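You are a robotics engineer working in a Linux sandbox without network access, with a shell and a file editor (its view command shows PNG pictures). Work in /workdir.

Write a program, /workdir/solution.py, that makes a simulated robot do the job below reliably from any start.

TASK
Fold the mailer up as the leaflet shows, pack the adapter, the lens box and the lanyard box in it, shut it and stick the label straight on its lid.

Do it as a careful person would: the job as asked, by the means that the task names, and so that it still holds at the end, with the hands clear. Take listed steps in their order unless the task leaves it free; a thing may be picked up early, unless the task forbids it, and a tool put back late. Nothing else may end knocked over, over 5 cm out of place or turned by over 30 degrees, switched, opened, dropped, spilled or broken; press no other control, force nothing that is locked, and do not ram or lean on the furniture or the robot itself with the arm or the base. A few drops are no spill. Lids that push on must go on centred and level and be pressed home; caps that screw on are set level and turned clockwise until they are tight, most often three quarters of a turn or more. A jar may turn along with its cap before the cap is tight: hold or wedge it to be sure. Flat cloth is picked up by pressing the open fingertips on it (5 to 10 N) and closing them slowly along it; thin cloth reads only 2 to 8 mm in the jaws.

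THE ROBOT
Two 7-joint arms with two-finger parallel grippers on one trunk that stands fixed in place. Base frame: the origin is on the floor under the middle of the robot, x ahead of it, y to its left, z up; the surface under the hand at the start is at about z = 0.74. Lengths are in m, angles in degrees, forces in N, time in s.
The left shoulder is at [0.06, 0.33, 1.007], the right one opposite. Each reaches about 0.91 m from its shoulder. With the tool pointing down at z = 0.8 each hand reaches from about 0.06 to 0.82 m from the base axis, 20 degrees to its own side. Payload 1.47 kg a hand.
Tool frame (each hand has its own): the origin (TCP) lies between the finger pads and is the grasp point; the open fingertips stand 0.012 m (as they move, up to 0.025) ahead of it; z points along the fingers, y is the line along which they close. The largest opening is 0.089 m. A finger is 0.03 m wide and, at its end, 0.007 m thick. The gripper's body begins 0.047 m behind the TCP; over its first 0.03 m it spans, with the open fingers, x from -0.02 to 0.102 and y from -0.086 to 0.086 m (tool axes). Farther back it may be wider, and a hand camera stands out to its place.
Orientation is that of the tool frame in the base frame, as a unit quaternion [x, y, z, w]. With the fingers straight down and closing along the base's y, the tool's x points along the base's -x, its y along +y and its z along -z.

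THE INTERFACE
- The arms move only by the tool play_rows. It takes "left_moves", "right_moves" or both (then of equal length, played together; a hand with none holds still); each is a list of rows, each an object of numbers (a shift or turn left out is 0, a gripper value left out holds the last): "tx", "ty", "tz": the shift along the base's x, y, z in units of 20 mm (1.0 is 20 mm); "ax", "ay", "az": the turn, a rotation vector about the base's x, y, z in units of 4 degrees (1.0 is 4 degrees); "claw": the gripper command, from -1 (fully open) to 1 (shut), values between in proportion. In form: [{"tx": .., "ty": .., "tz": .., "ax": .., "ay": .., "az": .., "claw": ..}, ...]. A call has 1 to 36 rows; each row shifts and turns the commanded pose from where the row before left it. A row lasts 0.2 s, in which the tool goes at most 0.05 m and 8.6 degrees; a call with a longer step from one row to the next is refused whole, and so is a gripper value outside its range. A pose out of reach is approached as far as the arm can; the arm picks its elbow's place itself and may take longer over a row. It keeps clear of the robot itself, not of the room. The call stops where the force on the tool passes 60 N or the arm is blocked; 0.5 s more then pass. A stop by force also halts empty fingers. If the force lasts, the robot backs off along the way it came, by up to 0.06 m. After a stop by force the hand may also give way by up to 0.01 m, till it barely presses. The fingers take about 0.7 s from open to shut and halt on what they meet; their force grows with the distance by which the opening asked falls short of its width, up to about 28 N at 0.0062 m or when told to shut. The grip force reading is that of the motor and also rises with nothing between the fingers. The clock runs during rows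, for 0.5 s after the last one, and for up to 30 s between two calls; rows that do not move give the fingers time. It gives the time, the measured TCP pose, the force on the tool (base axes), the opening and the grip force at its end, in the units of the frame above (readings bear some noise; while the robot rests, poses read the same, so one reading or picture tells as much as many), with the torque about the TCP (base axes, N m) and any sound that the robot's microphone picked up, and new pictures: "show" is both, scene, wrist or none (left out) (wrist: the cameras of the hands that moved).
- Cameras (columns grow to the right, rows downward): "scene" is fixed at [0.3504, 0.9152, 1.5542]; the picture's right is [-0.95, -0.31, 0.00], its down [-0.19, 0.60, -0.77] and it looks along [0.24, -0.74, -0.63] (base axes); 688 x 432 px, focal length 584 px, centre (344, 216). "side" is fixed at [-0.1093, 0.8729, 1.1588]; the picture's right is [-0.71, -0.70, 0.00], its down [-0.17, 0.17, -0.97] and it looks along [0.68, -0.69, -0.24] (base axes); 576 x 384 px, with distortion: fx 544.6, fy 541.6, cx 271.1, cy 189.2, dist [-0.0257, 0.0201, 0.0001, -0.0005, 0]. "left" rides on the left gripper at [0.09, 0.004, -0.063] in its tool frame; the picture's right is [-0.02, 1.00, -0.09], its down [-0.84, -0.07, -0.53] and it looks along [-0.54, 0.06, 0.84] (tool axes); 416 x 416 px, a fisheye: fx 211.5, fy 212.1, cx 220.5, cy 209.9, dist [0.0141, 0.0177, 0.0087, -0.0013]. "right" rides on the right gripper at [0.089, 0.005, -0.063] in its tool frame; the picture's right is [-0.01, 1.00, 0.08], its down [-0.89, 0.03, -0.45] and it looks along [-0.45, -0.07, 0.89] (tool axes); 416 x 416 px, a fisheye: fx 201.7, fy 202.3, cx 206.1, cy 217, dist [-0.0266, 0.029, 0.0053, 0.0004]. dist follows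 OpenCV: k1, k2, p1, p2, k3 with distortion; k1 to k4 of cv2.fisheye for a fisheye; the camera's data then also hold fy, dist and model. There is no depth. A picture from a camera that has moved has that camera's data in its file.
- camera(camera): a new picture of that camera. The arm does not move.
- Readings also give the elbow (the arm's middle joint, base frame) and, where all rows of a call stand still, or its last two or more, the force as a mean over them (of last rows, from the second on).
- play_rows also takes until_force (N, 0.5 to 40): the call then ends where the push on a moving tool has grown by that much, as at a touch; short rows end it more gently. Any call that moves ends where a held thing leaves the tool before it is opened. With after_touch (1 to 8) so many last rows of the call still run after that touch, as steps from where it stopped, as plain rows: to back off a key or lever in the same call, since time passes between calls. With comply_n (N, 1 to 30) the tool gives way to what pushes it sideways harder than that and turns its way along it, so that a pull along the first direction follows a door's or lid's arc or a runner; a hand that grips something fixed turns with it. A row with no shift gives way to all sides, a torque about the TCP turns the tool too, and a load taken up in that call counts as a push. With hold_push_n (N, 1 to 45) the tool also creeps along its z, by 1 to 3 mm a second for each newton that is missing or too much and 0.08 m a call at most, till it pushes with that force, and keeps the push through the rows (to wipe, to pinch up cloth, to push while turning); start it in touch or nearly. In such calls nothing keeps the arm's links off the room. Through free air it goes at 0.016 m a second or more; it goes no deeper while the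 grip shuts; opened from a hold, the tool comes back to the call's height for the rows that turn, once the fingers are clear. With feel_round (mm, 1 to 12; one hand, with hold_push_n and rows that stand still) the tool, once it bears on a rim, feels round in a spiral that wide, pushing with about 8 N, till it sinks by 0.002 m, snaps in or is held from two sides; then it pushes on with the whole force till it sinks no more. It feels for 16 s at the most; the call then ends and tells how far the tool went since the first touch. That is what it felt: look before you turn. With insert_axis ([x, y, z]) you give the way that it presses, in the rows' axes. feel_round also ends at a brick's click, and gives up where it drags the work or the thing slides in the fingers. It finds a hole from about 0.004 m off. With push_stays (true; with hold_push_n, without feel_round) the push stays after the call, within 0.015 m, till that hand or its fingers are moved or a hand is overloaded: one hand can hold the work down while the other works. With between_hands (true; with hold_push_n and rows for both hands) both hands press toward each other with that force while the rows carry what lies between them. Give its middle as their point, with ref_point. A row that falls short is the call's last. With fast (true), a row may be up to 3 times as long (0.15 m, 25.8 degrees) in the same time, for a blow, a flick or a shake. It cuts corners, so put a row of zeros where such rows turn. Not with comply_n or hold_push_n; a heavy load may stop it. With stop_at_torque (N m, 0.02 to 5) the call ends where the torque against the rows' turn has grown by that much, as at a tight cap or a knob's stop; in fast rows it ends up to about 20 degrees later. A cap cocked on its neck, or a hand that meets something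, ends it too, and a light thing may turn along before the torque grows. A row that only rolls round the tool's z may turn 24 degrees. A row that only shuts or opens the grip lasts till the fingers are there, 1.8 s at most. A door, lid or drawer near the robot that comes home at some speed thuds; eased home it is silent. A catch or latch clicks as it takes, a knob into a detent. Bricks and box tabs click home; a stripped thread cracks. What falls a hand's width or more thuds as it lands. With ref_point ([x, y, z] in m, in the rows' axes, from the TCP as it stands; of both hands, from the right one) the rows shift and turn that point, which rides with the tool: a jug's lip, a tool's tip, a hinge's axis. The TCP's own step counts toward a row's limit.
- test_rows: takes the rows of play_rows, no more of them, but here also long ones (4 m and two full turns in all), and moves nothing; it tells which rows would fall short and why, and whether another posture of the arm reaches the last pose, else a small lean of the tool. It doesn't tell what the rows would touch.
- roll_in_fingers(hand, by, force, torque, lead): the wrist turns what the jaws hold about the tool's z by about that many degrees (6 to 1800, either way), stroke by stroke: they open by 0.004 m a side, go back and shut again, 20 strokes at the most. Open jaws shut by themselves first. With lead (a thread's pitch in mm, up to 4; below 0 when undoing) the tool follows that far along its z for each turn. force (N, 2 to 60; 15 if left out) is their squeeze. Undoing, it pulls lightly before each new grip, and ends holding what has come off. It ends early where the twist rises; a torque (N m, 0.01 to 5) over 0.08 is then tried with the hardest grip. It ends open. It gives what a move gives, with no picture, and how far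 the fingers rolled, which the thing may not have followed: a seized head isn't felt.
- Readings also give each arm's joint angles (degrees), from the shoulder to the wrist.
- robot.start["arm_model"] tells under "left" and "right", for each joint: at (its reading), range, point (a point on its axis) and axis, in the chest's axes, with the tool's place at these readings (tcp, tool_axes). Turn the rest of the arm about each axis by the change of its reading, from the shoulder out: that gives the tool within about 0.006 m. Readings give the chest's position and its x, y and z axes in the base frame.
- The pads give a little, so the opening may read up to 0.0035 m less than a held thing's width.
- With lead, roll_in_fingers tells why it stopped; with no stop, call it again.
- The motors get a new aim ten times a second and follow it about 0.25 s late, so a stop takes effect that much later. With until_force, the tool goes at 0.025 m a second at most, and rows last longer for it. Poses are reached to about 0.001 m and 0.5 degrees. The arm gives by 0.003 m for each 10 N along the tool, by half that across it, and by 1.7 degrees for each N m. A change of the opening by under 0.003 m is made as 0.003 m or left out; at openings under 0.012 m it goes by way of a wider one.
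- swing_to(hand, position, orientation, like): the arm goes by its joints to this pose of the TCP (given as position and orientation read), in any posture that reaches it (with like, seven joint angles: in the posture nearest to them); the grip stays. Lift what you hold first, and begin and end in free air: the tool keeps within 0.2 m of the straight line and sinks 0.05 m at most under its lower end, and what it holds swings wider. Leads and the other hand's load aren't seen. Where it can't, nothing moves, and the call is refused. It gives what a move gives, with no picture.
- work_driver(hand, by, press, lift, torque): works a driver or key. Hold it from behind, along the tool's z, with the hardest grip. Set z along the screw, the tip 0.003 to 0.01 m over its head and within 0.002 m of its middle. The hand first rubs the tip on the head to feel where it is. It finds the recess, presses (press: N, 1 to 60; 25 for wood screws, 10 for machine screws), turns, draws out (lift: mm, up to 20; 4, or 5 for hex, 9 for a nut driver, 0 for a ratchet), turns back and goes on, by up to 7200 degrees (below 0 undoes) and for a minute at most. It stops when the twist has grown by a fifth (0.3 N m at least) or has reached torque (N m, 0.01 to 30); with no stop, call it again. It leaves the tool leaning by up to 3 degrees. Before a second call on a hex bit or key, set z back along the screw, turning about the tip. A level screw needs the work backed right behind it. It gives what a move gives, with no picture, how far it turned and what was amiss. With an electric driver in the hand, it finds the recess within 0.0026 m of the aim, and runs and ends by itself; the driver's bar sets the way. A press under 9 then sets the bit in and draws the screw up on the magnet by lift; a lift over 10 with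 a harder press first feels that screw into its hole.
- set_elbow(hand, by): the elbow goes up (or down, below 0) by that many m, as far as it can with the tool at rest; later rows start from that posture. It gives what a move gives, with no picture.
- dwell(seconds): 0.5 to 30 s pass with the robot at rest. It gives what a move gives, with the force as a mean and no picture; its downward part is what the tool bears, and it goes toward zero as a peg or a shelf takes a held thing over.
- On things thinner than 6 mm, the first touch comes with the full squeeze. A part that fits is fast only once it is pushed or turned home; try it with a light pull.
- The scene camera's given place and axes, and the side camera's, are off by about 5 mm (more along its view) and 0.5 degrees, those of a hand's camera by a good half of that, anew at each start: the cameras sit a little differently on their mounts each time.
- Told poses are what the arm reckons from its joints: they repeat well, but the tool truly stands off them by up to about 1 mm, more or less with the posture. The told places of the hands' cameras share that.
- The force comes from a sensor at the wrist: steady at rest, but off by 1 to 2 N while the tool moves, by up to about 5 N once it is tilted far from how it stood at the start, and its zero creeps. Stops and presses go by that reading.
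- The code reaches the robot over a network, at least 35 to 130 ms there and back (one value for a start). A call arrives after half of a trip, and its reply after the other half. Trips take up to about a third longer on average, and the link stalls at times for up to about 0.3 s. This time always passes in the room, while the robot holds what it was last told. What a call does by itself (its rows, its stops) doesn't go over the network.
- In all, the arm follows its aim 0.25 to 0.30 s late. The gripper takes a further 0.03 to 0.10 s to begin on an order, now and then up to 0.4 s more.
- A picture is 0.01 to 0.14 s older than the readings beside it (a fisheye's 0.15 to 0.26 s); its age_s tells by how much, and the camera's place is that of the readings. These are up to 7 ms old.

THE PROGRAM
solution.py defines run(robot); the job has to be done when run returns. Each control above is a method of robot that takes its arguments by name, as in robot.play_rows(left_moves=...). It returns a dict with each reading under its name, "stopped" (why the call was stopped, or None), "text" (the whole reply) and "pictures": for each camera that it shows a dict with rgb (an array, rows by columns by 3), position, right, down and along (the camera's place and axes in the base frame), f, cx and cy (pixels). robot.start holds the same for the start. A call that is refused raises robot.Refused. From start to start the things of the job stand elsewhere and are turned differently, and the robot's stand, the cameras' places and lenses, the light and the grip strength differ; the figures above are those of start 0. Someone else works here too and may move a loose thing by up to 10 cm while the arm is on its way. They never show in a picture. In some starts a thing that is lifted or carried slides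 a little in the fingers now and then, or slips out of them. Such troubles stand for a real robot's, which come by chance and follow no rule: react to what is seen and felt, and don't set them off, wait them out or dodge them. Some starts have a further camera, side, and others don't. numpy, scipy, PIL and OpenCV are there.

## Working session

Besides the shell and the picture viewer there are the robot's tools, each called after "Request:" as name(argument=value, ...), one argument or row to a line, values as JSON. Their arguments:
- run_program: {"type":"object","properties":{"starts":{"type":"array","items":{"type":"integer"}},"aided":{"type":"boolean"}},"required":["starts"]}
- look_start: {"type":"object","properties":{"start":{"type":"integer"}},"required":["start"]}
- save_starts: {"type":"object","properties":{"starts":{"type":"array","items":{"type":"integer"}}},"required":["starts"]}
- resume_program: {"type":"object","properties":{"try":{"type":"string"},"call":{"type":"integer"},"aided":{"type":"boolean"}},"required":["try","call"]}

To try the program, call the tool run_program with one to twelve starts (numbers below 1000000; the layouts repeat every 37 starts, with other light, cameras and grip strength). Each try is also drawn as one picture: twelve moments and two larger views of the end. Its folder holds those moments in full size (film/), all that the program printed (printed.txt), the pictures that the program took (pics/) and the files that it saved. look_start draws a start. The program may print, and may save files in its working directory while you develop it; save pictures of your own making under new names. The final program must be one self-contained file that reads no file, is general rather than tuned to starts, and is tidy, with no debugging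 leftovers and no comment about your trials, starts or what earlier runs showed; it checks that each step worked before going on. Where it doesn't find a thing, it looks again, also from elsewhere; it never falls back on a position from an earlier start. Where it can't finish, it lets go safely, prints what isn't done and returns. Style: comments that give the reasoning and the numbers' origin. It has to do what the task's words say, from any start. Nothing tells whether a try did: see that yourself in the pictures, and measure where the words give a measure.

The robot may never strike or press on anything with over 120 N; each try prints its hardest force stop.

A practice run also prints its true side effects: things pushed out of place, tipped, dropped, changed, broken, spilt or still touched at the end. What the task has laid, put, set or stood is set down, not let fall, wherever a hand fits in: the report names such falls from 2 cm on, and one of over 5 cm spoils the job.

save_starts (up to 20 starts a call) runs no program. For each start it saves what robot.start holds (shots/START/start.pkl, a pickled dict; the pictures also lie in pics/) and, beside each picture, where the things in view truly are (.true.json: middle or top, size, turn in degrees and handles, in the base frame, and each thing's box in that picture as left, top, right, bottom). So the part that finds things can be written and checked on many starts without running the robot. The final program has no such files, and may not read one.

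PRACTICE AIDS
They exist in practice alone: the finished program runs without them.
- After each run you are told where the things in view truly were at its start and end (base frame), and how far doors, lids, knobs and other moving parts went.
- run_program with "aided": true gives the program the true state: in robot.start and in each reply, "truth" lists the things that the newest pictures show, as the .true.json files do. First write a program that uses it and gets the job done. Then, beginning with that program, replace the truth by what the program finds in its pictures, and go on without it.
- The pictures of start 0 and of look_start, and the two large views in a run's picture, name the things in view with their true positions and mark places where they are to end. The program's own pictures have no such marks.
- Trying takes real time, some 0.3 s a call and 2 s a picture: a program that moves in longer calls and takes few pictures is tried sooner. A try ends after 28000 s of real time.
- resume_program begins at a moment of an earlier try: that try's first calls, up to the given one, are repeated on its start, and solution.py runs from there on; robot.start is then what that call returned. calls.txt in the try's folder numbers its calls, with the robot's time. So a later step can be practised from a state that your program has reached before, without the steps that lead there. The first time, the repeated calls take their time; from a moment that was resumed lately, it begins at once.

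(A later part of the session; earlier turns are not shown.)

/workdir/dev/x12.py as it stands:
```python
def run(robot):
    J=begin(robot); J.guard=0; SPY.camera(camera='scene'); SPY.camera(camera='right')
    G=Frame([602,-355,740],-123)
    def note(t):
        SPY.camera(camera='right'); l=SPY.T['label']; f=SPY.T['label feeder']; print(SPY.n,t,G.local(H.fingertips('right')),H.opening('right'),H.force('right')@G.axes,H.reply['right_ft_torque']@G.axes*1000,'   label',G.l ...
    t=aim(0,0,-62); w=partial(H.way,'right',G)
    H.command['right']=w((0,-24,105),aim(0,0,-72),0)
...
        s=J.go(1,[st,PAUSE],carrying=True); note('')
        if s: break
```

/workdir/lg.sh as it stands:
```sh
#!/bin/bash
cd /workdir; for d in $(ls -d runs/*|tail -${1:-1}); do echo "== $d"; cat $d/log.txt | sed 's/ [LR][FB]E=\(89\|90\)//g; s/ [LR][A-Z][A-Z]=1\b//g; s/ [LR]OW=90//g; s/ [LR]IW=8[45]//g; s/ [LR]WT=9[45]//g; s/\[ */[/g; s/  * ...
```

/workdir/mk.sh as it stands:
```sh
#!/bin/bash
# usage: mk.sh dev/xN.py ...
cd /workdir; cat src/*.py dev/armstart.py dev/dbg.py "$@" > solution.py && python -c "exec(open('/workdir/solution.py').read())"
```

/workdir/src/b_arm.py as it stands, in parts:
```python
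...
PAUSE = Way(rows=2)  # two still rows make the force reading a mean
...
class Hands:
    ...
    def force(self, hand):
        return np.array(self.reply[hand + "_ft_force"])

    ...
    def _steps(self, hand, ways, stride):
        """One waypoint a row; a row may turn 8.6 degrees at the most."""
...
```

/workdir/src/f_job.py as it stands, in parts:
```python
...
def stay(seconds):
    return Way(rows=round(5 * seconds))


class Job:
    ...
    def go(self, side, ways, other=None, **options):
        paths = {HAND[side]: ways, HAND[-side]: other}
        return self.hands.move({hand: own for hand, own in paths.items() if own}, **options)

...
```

View /workdir/tmp/a.png

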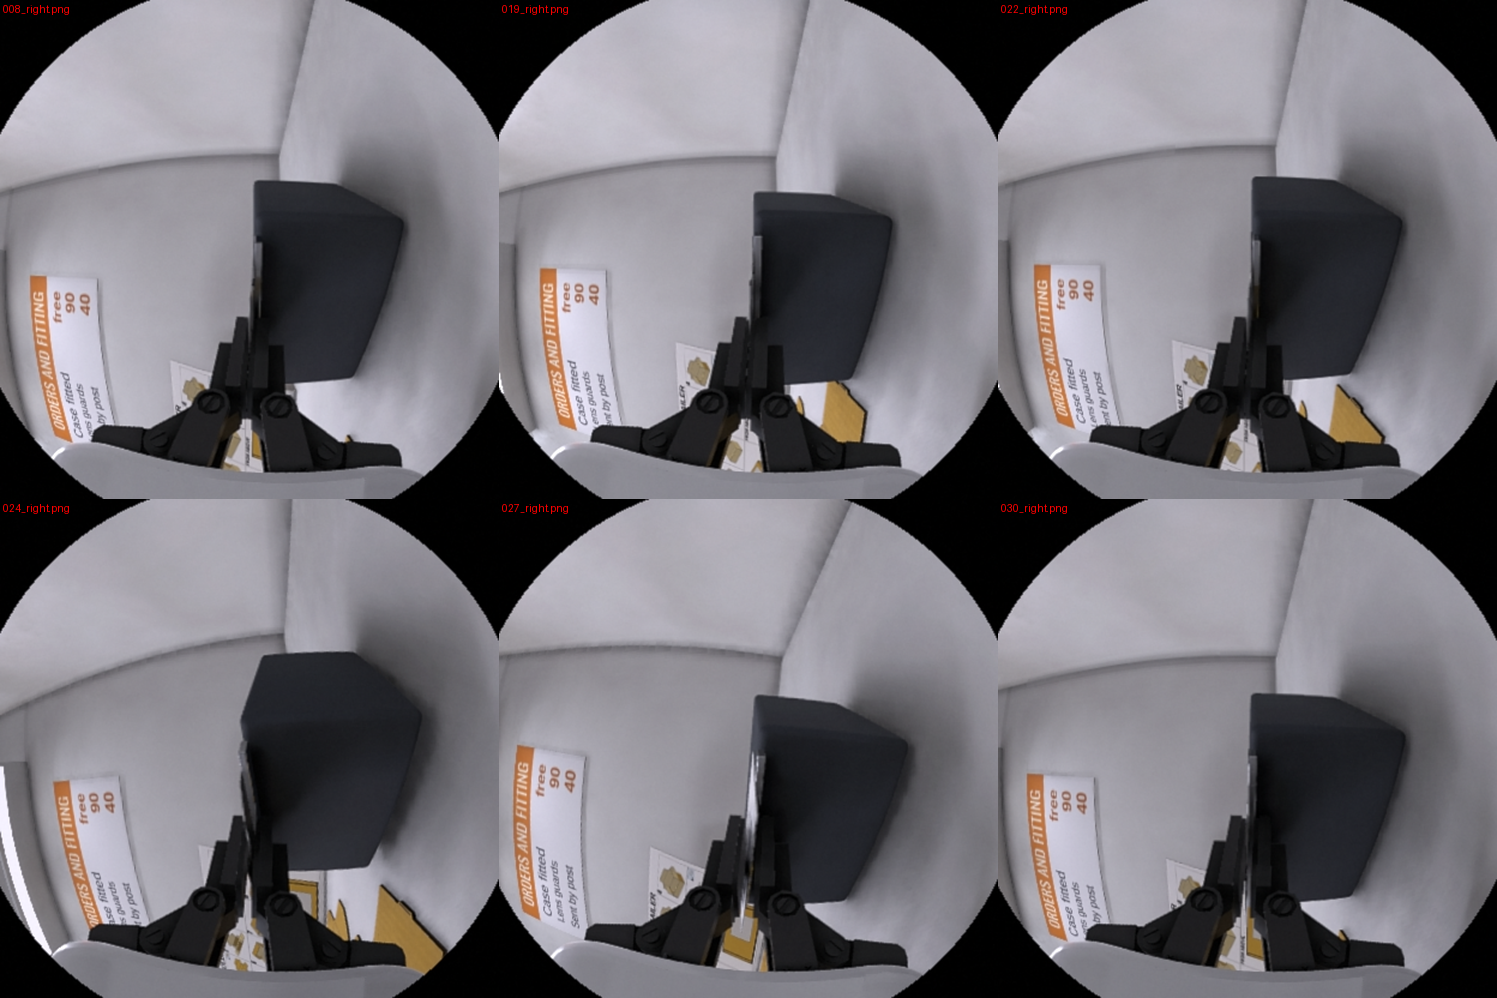

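```bash
cd /workdir && python - <<'E'
s=open('dev/x12.py').read()
s=s[:s.index("    for st in H._steps")]+'''    st=H._steps('right',[w((0,-80,125),t)],18)
    J.go(1,[st[0],PAUSE],carrying=True); note('')
    J.go(1,[stay(4)],carrying=True); note('still')
    for st in H._steps('right',[w((0,-80,125),t)],4):
        if np.linalg.norm(H.force('right'))<3: break
        s=J.go(1,[st,PAUSE],carrying=True); note('')
        if s: break
'''
open('dev/x12.py','w').write(s)
E
./mk.sh dev/aid.py dev/x12.py
```

```text
(no output)
```

Request:
resume_program(
  try="035_start0",
  call=231,
  aided=true,
)

```text
start 0: the program ran to its end; ended at 358 s after 33 calls; force stops 0; side effects: wo label is still touched; picture: runs/046_start0/film.png
truly, at the start (base frame, m): mailer middle [0.585, -0.047, 0.741], turned -89.0 degrees; adapter middle [0.747, 0.438, 0.756], turned 23.0 degrees; mailer inside top [0.589, -0.047, 0.743], turned -89.0 degrees; lens box middle [0.664, 0.383, 0.754], turned 123.0 degrees; lanyard box middle [0.58, 0.317, 0.752], turned 15.0 degrees; label middle [0.601, -0.356, 0.815], turned -122.0 degrees; mailer front wall middle [0.509, -0.048, 0.741], turned to 0.0 degrees (shut 90.0, open 0.0); mailer right outer wall middle [0.586, -0.169, 0.741], turned to -0.0 degrees (shut 90.0, open 0.0); mailer right front ear middle [0.512, -0.158, 0.741], turned to -0.0 degrees (shut 90.0, open 0.0); mailer back wall middle [0.66, -0.045, 0.741], turned to -0.0 degrees (shut 90.0, open 0.0); mailer right wall top middle [0.587, -0.201, 0.741], turned to -0.0 degrees (shut 90.0, open 0.0); mailer right back ear middle [0.66, -0.155, 0.741], turned to 0.0 degrees (shut 90.0, open 0.0); mailer right inner wall middle [0.587,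 -0.233, 0.741], turned to -0.0 degrees (shut 90.0, open 0.0); mailer left front ear middle [0.509, 0.062, 0.741], turned to -0.0 degrees (shut 90.0, open 0.0); mailer left outer wall middle [0.583, 0.076, 0.741], turned to -0.0 degrees (shut 90.0, open 0.0); mailer lid middle [0.734, -0.044, 0.741], turned to -0.0 degrees (shut 90.0, open 0.0)
truly, at the end (base frame, m): mailer middle [0.473, -0.03, 0.741], turned -94.0 degrees; adapter middle [0.747, 0.438, 0.756], turned 23.0 degrees; lens box middle [0.664, 0.383, 0.754], turned 123.0 degrees; lanyard box middle [0.58, 0.317, 0.752], turned 15.0 degrees; label middle [0.555, -0.324, 0.851], turned -120.0 degrees; mailer left wall top middle [0.479, 0.06, 0.799], turned to 94.3 degrees (shut 90.0, open 0.0); label feeder middle [0.586, -0.341, 0.793], turned -120.0 degrees; mailer left outer wall middle [0.48, 0.063, 0.77], turned to 89.5 degrees (shut 90.0, open 0.0); mailer left inner wall middle [0.479, 0.056, 0.771], turned to 85.0 degrees (shut 90.0, open 0.0); mailer lid middle [0.474, -0.03, 0.797], turned to 91.5 degrees (shut 90.0, open 0.0); mailer back wall middle [0.519, -0.033, 0.77], turned to 91.3 degrees (shut 90.0, open 0.0); mailer tuck flap middle [0.43, -0.027, 0.769], turned to 88.0 degrees (shut 90.0, open 0.0); mailer front wall middle [0.427, -0.027, 0.77], turned to 89.1 degrees (shut 90.0, open 0.0); mailer right wall top middle [0.467, -0.12, 0.799], turned to 94.8 degrees (shut 90.0, open 0.0); mailer right outer wall middle [0.467, -0.123, 0.77], turned to 89.5 degrees (shut 90.0, open 0.0); mailer right inner wall middle [0.468, -0.116, 0.77], turned to 84.5 degrees (shut 90.0, open 0.0)
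truly, parts that move: mailer front wall turns from 90 (shut) to 0 (open) degrees: 0 at the start, 0 to 89.1 on the way, 89.1 at the end; mailer right outer wall turns from 90 (shut) to 0 (open) degrees: -0 at the start, -0 to 89.5 on the way, 89.5 at the end; mailer right front ear turns from 90 (shut) to 0 (open) degrees: -0 at the start, -0 to -0 on the way, -0 at the end; mailer back wall turns from 90 (shut) to 0 (open) degrees: -0 at the start, -0 to 91.3 on the way, 91.3 at the end; mailer right wall top turns from 90 (shut) to 0 (open) degrees: -0 at the start, -0 to 94.8 on the way, 94.8 at the end; mailer right back ear turns from 90 (shut) to 0 (open) degrees: 0 at the start, 0 to 0 on the way, 0 at the end; mailer right inner wall turns from 90 (shut) to 0 (open) degrees: -0 at the start, -0 to 84.5 on the way, 84.5 at the end; mailer left front ear turns from 90 (shut) to 0 (open) degrees: -0 at the start, -0 to -0 on the way, -0 at the end
```

```bash
cd /workdir && ./lg.sh
```

```text
== runs/046_start0
7 [3.4 -37.8 101.9] 1.6 [2.3 3.1 -13. ] [-328.4 -320.6 -110. ] label [3.7 -16.7 96. ] 2.0 9 feeder [1.7 28.5 46. ] 2.0 9
9 still [3.4 -37.9 102. ] 1.6 [3.1 2.5 -12.5] [-311.6 -309.7 -30. ] label [3.7 -16.7 96. ] 2.0 9 feeder [1.7 28.5 46. ] 2.0 9
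11 [2.9 -41.5 103. ] 1.9 [1.8 2.5 -12.6] [-299.8 -254.3 -50. ] label [3.1 -19.5 97. ] 2.0 10 feeder [0.8 24.4 46. ] 2.0 10
13 [2.5 -44.7 105. ] 1.9 [2.3 1.7 -12. ] [-297.3 -276.6 0. ] label [3.1 -23.1 99. ] 2.0 11 feeder [1.3 20. 47. ] 2.0 11
15 [2.1 -47.4 107.2] 1.9 [2.1 1.5 -12. ] [-297.8 -312.6 40. ] label [2.5 -25.8 101. ] 2.0 12 feeder [0.5 15.8 48. ] 2.0 12
17 [1.4 -50.8 109.2] 1.9 [2.2 2.3 -12.4] [-330. -226.2 120. ] label [1.6 -30. 102. ] 2.0 13 feeder [0.4 12.2 49. ] 2.0 13
19 [1.1 -53.9 110.9] 1.9 [2.4 2.2 -12.6] [-320.4 -351.2 130. ] label [1. -32.7 103. ] 2.0 13 feeder [-0.5 8. 50. ] 2.0 13
21 [0.8 -57.7 112.3] 1.9 [1.4 3. -13. ] [-364. -284.1 140. ] label [0.9 -36.3 104. ] 2.0 14 feeder [-1.3 3.9 50. ] 2.0 14
23 [0.2 -60.4 113.9] 1.9 [1.4 2.4 -13. ] [-286.9 -329.4 80. ] label [0.4 -39.1 105. ] 2.0 15 feeder [-1.4 0.3 51. ] 2.0 15
25 [0.2 -63.9 116.8] 1.9 [1.2 1.8 -12.3] [-281.9 -373.8 60. ] label [0.3 -42.7 107. ] 3.0 16 feeder [-1.7 -4.7 52. ] 3.0 16
27 [-0.7 -66.9 117.3] 2.4 [0.9 1.9 -12.6] [-278.9 -360. 120. ] label [-0.3 -45.5 108. ] 2.0 16 feeder [-2.3 -7.5 52. ] 2.0 16
29 [-0.5 -71.4 119.3] 2.4 [0.6 1.7 -12.2] [-290.3 -379.3 130. ] label [-0.6 -50.5 109. ] 3.0 17 feeder [-2.1 -13.3 53. ] 3.0 17
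31 [-0.9 -74.5 120.2] 2.4 [0.6 1.8 -12.6] [-283.9 -315.6 330. ] label [-1.2 -53.2 110. ] 3.0 17 feeder [-2.7 -16.1 53. ] 3.0 17
33 [-0.7 -77.7 121.4] 2.4 [-0.4 2. -12.9] [-273.5 -368.4 310. ] label [-0.4 -56.3 111. ] 3.0 18 feeder [-3. -21. 53.] 3.0 17
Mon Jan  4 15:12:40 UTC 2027
```

```bash
cd /workdir && ls -la . src dev && wc -l src/* dev/*.py
```

```text
.:
total 88
drwxr-xr-x  9 agent agent  4096 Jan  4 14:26 .
drwxr-xr-x 22 root  root   4096 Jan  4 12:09 ..
drwxr-xr-x  2 agent agent  4096 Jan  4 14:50 dev
-rwxr-xr-x  1 agent agent   299 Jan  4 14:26 lg.sh
-rwxr-xr-x  1 agent agent   170 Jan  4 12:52 mk.sh
drwxr-xr-x  2 agent agent  4096 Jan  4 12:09 pics
drwxr-xr-x 48 agent agent  4096 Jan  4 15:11 runs
drwxr-xr-x 51 agent agent  4096 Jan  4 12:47 shots
-rw-r--r--  1 agent agent 36028 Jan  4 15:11 solution.py
drwxr-xr-x  2 agent agent  4096 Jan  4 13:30 src
drwxr-xr-x  3 agent agent  4096 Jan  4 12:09 start0
drwxr-xr-x  2 agent agent  4096 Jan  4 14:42 tmp

dev:
total 124
drwxr-xr-x 2 agent agent  4096 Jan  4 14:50 .
drwxr-xr-x 9 agent agent  4096 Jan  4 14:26 ..
-rw-r--r-- 1 agent agent  1435 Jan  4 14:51 aid.py
-rw-r--r-- 1 agent agent  1575 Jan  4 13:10 armstart.py
-rw-r--r-- 1 agent agent  2388 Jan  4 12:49 dbg.py
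-rw-r--r-- 1 agent agent  1337 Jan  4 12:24 e1.py
-rw-r--r-- 1 agent agent  1429 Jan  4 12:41 e2.py
-rw-r--r-- 1 agent agent   890 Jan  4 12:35 e3.py
-rw-r--r-- 1 agent agent  1019 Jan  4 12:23 geo.py
-rw-r--r-- 1 agent agent  3245 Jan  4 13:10 geom.py
-rw-r--r-- 1 agent agent 11521 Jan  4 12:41 lib0.py
-rw-r--r-- 1 agent agent  1060 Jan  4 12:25 mont.py
-rw-r--r-- 1 agent agent   630 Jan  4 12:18 summ.py
-rw-r--r-- 1 agent agent   921 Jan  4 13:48 t.py
-rw-r--r-- 1 agent agent   947 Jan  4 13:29 top.py
-rw-r--r-- 1 agent agent   892 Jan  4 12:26 util.py
-rw-r--r-- 1 agent agent  1831 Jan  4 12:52 x1.py
-rw-r--r-- 1 agent agent   225 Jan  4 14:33 x10.py
-rw-r--r-- 1 agent agent  1415 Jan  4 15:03 x11.py
-rw-r--r-- 1 agent agent   929 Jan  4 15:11 x12.py
-rw-r--r-- 1 agent agent  2348 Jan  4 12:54 x2.py
-rw-r--r-- 1 agent agent  1759 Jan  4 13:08 x3.py
-rw-r--r-- 1 agent agent  2007 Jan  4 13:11 x4.py
-rw-r--r-- 1 agent agent   663 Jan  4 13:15 x5.py
-rw-r--r-- 1 agent agent  2138 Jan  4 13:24 x6.py
-rw-r--r-- 1 agent agent   799 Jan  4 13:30 x7.py
-rw-r--r-- 1 agent agent   967 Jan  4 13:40 x8.py
-rw-r--r-- 1 agent agent   439 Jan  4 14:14 x9.py
-rw-r--r-- 1 agent agent  1338 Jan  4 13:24 xh.py

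src:
total 44
drwxr-xr-x 2 agent agent  4096 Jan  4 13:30 .
drwxr-xr-x 9 agent agent  4096 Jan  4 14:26 ..
-rw-r--r-- 1 agent agent  2397 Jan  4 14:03 a_head.py
-rw-r--r-- 1 agent agent 10511 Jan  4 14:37 b_arm.py
-rw-r--r-- 1 agent agent  3135 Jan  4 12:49 c_model.py
-rw-r--r-- 1 agent agent 13658 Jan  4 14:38 f_job.py
   87 src/a_head.py
  206 src/b_arm.py
   66 src/c_model.py
  211 src/f_job.py
   29 dev/aid.py
    2 dev/armstart.py
   43 dev/dbg.py
   24 dev/e1.py
   22 dev/e2.py
   10 dev/e3.py
   17 dev/geo.py
   54 dev/geom.py
  203 dev/lib0.py
   19 dev/mont.py
   16 dev/summ.py
   16 dev/t.py
   13 dev/top.py
   15 dev/util.py
   27 dev/x1.py
    5 dev/x10.py
   20 dev/x11.py
   14 dev/x12.py
   42 dev/x2.py
   19 dev/x3.py
   26 dev/x4.py
    9 dev/x5.py
   24 dev/x6.py
   13 dev/x7.py
   17 dev/x8.py
    9 dev/x9.py
   22 dev/xh.py
 1300 total
```

```bash
cd /workdir && cat src/a_head.py src/b_arm.py src/c_model.py
```

```text
import re
from collections import namedtuple
from functools import partial

import cv2
import numpy as np
from scipy.optimize import least_squares
from scipy.spatial.transform import Rotation

HANDS = ("left", "right")
HAND = {-1: "left", 1: "right"}  # the hand that serves each side of the mailer
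UP = np.array([0.0, 0.0, 1.0])


class Trouble(Exception):
    """A step did not work; the text says which."""


# ---------------------------------------------------------------- geometry

def vec(*values):
    return np.array(values, float)


def unit(v):
    v = np.asarray(v, float)
    return v / np.linalg.norm(v, axis=-1, keepdims=True)


def sin(degrees):
    return np.sin(np.radians(degrees))


def cos(degrees):
    return np.cos(np.radians(degrees))


def heading(x, y):
    return np.degrees(np.arctan2(y, x))


def wrap(degrees, period=360):
    return (degrees + period / 2) % period - period / 2


def turn(axis, degrees):
    """Rotation matrix about a unit axis."""
    return cv2.Rodrigues(np.asarray(axis, float) * np.radians(degrees))[0]


def turn_between(first, second):
    """Rotation vector, in degrees, that takes one orientation to the other."""
    return Rotation.from_matrix(second @ first.T).as_rotvec(degrees=True)


def from_rotvec(degrees):
    return cv2.Rodrigues(np.radians(np.asarray(degrees, float)))[0]


def aim(camera, lean_u=0.0, lean_v=0.0):
    """Tool orientation: fingers down and the hand's camera toward the heading
    `camera`, then the wrist leaned over toward +u and +v by so many degrees."""
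    upright = turn(UP, camera) @ np.diag([1.0, -1.0, -1.0])
    return from_rotvec([-lean_v, lean_u, 0]) @ upright


class Frame:
    """A level frame (u, v, z) with its origin on the table. With side = -1 it
    is mirrored in u, so that one description of a move serves both hands."""

    def __init__(self, origin, yaw, side=1):
        self.origin, self.yaw, self.side = np.array(origin, float), float(yaw), side
        self.axes = turn(UP, yaw) @ np.diag([side, 1.0, 1.0])

    def mirrored(self, side):
        return Frame(self.origin, self.yaw, side)

    def point(self, local):
        return self.origin + np.asarray(local, float) @ self.axes.T

    def local(self, point):
        return (np.asarray(point, float) - self.origin) @ self.axes

    def orient(self, tool):
        return self.axes @ tool @ np.diag([1.0, self.side, 1.0])


# ---------------------------------------------------------------- the arms

OPEN = 88.8  # the jaws' largest opening
FINGER = vec(15, 6.5)  # half a fingertip's width, and its thickness
# N m per radian at each joint, from pressing the hands on a table and
# comparing the commanded with the measured pose.
JOINT_STIFFNESS = vec(900, 1250, 900, 850, 850, 700, 700)
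TOOL_GIVE = vec(0.15, 0.15, 0.3)  # mm per N along the tool's axes (data sheet)

# A commanded TCP pose, the jaws' opening and the least number of rows to it.
Way = namedtuple("Way", "position tool opening rows", defaults=(None, None, None, 1))
PAUSE = Way(rows=2)  # two still rows make the force reading a mean


def finger_length(opening):
    """How far the fingertips stand ahead of the TCP: 12 mm when open; they
    swing on 55 mm links that then stand 35.5 mm out and 42 mm ahead."""
    return 12.0 - 42.0 + np.sqrt(55.0**2 - (35.5 - (OPEN - opening) / 2) ** 2)


class Arm:
    """Kinematics of one arm, from the model that the robot gives."""

    def __init__(self, start, hand):
        model = start["arm_model"][hand]
        chest = np.array(start["chest position"])
        self.zero = np.array(model["at"])
        self.limits = np.array(model["range"])
        self.points = 1000 * (np.array(model["point"]) + chest)
        self.axes = unit(model["axis"])
        self.tcp = 1000 * (np.array(model["tcp"]) + chest)
        self.tool = Rotation.from_matrix(np.array(model["tool_axes"]).T).as_matrix()
        self.shoulder = self.points[0]

    def forward(self, joints):
        """TCP, tool orientation, and a point on and the axis of each joint."""
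        rotation, shift, points, axes = np.eye(3), np.zeros(3), [], []
        for point, axis, angle in zip(self.points, self.axes, joints - self.zero):
            points.append(rotation @ point + shift)
            axes.append(rotation @ axis)
            step = turn(axis, angle)
            shift = shift + rotation @ (point - step @ point)
            rotation = rotation @ step
        return rotation @ self.tcp + shift, rotation @ self.tool, np.array(points), np.array(axes)

    def solve(self, position, tool, joints, tidy=False):
        """Joint angles for a pose, near the given ones, and the miss in mm.
        With `tidy`, the spare freedom keeps the elbow up and the last joint
        off its stops."""
        joints = np.array(joints, float)
        for count in range(45):
            tcp, now, points, axes = self.forward(joints)
            error = np.r_[position - tcp, 300 * np.radians(turn_between(now, tool))]
            tidying = tidy and count < 25
            if np.linalg.norm(error) < 0.1 and not tidying:
                break
            jacobian = np.vstack([np.cross(axes, tcp - points).T, 300 * axes.T])
            inverse = jacobian.T @ np.linalg.inv(jacobian @ jacobian.T + 100 * np.eye(6))
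            step = np.degrees(inverse @ error)
            if tidying:
                wish = np.zeros(7)
                wish[2] = -0.3 * joints[2]
                wish[6] = np.clip(joints[6], -150, 150) - joints[6]
                step += wish - inverse @ jacobian @ wish
            joints += step * min(1.0, 20 / (np.abs(step).max() + 1e-9))
            joints[:6] = np.clip(joints[:6], self.limits[:6, 0] + 3, self.limits[:6, 1] - 3)
            # The elbow is stretched at about 23 degrees; keep some bend.
            joints[3] = max(joints[3], 35.0)
        return joints, np.linalg.norm(error)

    def posture(self, position, tool):
        """The elbow-up joint angles for a pose, and the miss in mm."""
        wrist = position - 250 * tool[:, 2] - self.shoulder
        seed = vec(heading(*wrist[:2]) * self.axes[0, 2], 20, 0, 95, 0, 65, 0)
        now = self.forward(seed)
        seed[6] = turn_between(now[1], tool) @ now[3][6]
        joints, _ = self.solve(position, tool, seed)
        joints[6] = wrap(joints[6])
        return self.solve(position, tool, joints, tidy=True)

    def give(self, joints, force):
        """How far the TCP yields to a force on the tool."""
        tcp, tool, points, axes = self.forward(joints)
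        jacobian = np.cross(axes, tcp - points).T
        in_joints = jacobian @ (jacobian.T @ force / JOINT_STIFFNESS) / 1000
        return in_joints + tool @ (tool.T @ force * TOOL_GIVE)


class Hands:
    """Moves the hands through waypoints. Rows are steps from the commanded
    pose, which differs from the measured one under load, so it is tracked."""

    def __init__(self, robot):
        self.robot, self.reply = robot, robot.start
        self.arms = {hand: Arm(robot.start, hand) for hand in HANDS}
        self.command = {hand: Way(self.position(hand), self.tool(hand), self.opening(hand))
                        for hand in HANDS}

    def position(self, hand):
        return 1000 * np.array(self.reply[hand + "_position"])

    def tool(self, hand):
        return Rotation.from_quat(self.reply[hand + "_orientation"]).as_matrix()

    def opening(self, hand):
        return 1000 * self.reply[hand + "_gripper_width"]

    def force(self, hand):
        return np.array(self.reply[hand + "_ft_force"])

    def joints(self, hand):
        return np.array(self.reply[hand + "_joint angles"])

    def fingertips(self, hand):
        return self.position(hand) + self.tool(hand)[:, 2] * finger_length(self.opening(hand))

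    def way(self, hand, frame, tip, tool, opening=0.0, pad=None, corner=None, push=None, rows=1):
        """The waypoint that puts the middle between the fingertips at `tip`.
        With `pad`, a direction, it is the pad's end of the finger on that side,
        and with `corner` the fingertips' foremost corner in that direction.
        With `push`, the aim lies as far beyond as makes that force."""
        offset = vec(0, 0, finger_length(opening))
        if pad is not None:
            offset[1] = np.sign(pad @ tool[:, 1]) * opening / 2
        if corner is not None:
            offset[:2] = np.clip(10 * (corner @ tool[:, :2]), -1, 1) * (FINGER + (0, opening / 2))
        tool = frame.orient(tool)
        position = frame.point(tip) - tool @ (offset * (1, frame.side, 1))
        if push is not None:
            joints, _ = self.arms[hand].solve(position, tool, self.joints(hand))
            position = position + self.arms[hand].give(joints, frame.axes @ push)
        return Way(position, tool, opening, rows)

    def _steps(self, hand, ways, stride):
        """One waypoint a row; a row may turn 8.6 degrees at the most."""
        last, steps = self.command[hand], []
        for way in ways:
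            way = Way(*(old if new is None else new for old, new in zip(last, way)))
            shift, rotvec = way.position - last.position, turn_between(last.tool, way.tool)
            rows = int(np.ceil(max(way.rows, np.linalg.norm(shift) / stride,
                                   np.linalg.norm(rotvec) / 8.4) - 1e-6))
            for part in np.arange(1, rows + 1) / rows:
                steps.append(Way(last.position + part * shift, from_rotvec(part * rotvec) @ last.tool,
                                 last.opening + part * (way.opening - last.opening)))
            last = way
        return steps

    @staticmethod
    def _row(last, way):
        values = np.r_[(way.position - last.position) / 20, turn_between(last.tool, way.tool) / 4]
        row = dict(zip(("tx", "ty", "tz", "ax", "ay", "az"), values.tolist()))
        if abs(way.opening - last.opening) > 1e-6:
            row["claw"] = float(np.clip(1 - 2 * way.opening / OPEN, -1, 1))
        return row

    def move(self, paths, stride=40.0, carrying=False, **options):
        """Plays {hand: waypoints}. Returns why it was stopped, or None.

        The robot stops when something leaves its fingers. A flap that they
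        only brush counts too, so the move goes on unless `carrying`."""
        steps = {hand: self._steps(hand, ways, stride) for hand, ways in paths.items()}
        while any(steps.values()):
            count = min(36, max(map(len, steps.values())))  # a call takes 36 rows
            parts = {hand: [self.command[hand]] + steps.get(hand, [])[:count] for hand in HANDS}
            parts = {hand: part + part[-1:] * (count + 1 - len(part)) for hand, part in parts.items()}
            rows = {hand + "_moves": [self._row(*pair) for pair in zip(parts[hand], parts[hand][1:])]
                    for hand in steps}
            self.reply = self.robot.play_rows(**rows, **options)
            short = re.search(r"out of reach\D*(\d+)", self.reply["text"])
            stopped = self.reply["stopped"] or (short and f"out of reach in row {short.group(1)}")
            if not stopped:
                self.command = {hand: part[-1] for hand, part in parts.items()}
                steps = {hand: own[count:] for hand, own in steps.items()}
                continue
            told = re.search(r"in row (\d+)", stopped)
            row = int(told.group(1)) if told else count
            for hand, part in parts.items():
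                self._after_stop(hand, stopped, part[row - 1], part[row])
            if carrying or "left the tool" not in stopped:
                return stopped
            steps = {hand: [parts[hand][row]] + steps.get(hand, [])[row:] for hand in HANDS}
            steps = {hand: self._steps(hand, ways, stride) for hand, ways in steps.items()}
        return None

    def _after_stop(self, hand, stopped, before, after):
        """Follows what the robot says it has done with the commanded pose."""
        if "row's line" in stopped:
            along = after.position - before.position
            part = (self.position(hand) - before.position) @ along / (along @ along + 1e-9)
            self.command[hand] = after._replace(position=before.position + part * along)
        else:
            self.command[hand] = Way(self.position(hand), self.tool(hand), before.opening)

    def swing(self, hand, way):
        """Goes by the joints, through free air, to a pose in a tidy posture."""
        like, _ = self.arms[hand].posture(way.position, way.tool)
        self.reply = self.robot.swing_to(
            hand=hand, position=(way.position / 1000).tolist(),
            orientation=Rotation.from_matrix(way.tool).as_quat().tolist(), like=like.tolist())
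        if self.reply["stopped"]:
            for each in HANDS:
                self._after_stop(each, self.reply["stopped"], self.command[each], None)
        else:
            self.command[hand] = way._replace(opening=self.command[hand].opening)


# ---------------------------------------------------------------- the mailer

CARD = 2.8       # thickness of the board
HALF_U = 93.3    # from the middle of the base to the side walls' creases
HALF_V = 46.5    # from the middle of the base to the long walls' creases
WALL = 58.0      # height of a wall, crease to crease
LID = 90.0       # from the lid's hinge to the tuck flap's crease

Panel = namedtuple("Panel", "parent pivot axis outline")


def die_cut():
    """The blank's panels as measured on rectified pictures of it. u points to
    the right and v toward the lid; parents come before their children."""

    def whole(half):
        return half + [(-u, v) for u, v in reversed(half)]

    panels = {
        "base": (None, (0, 0), (1, 0), whole([(HALF_U, -HALF_V), (HALF_U, HALF_V)])),
        "front": ("base", (0, -HALF_V), (-1, 0),
                  whole([(4, -94), (9, -98), (11, -104.5), (90, -104.5), (90, -HALF_V)])),
        "back": ("base", (0, HALF_V), (1, 0), whole([(90, HALF_V), (90, 104.5)])),
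        "lid": ("back", (0, 104.5), (1, 0), whole([(82.3, 104.5), (82.3, 194.5)])),
        "tuck": ("lid", (0, 194.5), (1, 0),
                 whole([(76.5, 194.5), (76.5, 227), (74.5, 236), (69, 242.5), (60, 245)])),
    }
    ear = [(90, 50), (128, 50), (132, 54), (132, 88), (106, 102.3), (90, 102.3)]
    wing = [(82.3, 107.5), (95, 111), (108, 120), (120, 133), (131, 149), (131, 171), (82.3, 188)]
    for side, name in HAND.items():
        for part, parent, crease, outline in (
                ("front ear", "front", 90, [(u, -v) for u, v in ear]),
                ("back ear", "back", 90, ear),
                ("wing", "lid", 82.3, wing),
                ("outer", "base", HALF_U, [(HALF_U, -48), (151.3, -48), (151.3, 48), (HALF_U, 48)]),
                ("top", name + " outer", 151.3,
                 [(151.3, -43.7), (158.1, -43.7), (158.1, 43.7), (151.3, 43.7)]),
                ("inner", name + " top", 158.1,
                 [(158.1, -43.7), (214, -40.7), (214, 40.7), (158.1, 43.7)])):
            panels[f"{name} {part}"] = (parent, (side * crease, 0), (0, -side),
                                        [(side * u, v) for u, v in outline])
    return {name: Panel(parent, vec(*pivot, CARD / 2), vec(*axis, 0),
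                        np.array([(u, v, CARD / 2) for u, v in outline]))
            for name, (parent, pivot, axis, outline) in panels.items()}


PANELS = die_cut()


def panel_poses(angles):
    """Rotation and shift of each panel when the creases stand at `angles`."""
    poses = {None: (np.eye(3), np.zeros(3))}
    for name, panel in PANELS.items():
        rotation, shift = poses[panel.parent]
        fold = turn(panel.axis, angles.get(name, 0.0))
        poses[name] = (rotation @ fold, shift + rotation @ (panel.pivot - fold @ panel.pivot))
    return poses


def folded(angles, name, u, v, above=0.0):
    """Where the flat blank's point (u, v) of a panel is after folding; `above`
    counts from the board's middle toward the face that lay upward."""
    rotation, shift = panel_poses(angles)[name]
    return rotation @ vec(u, v, CARD / 2 + above) + shift
```

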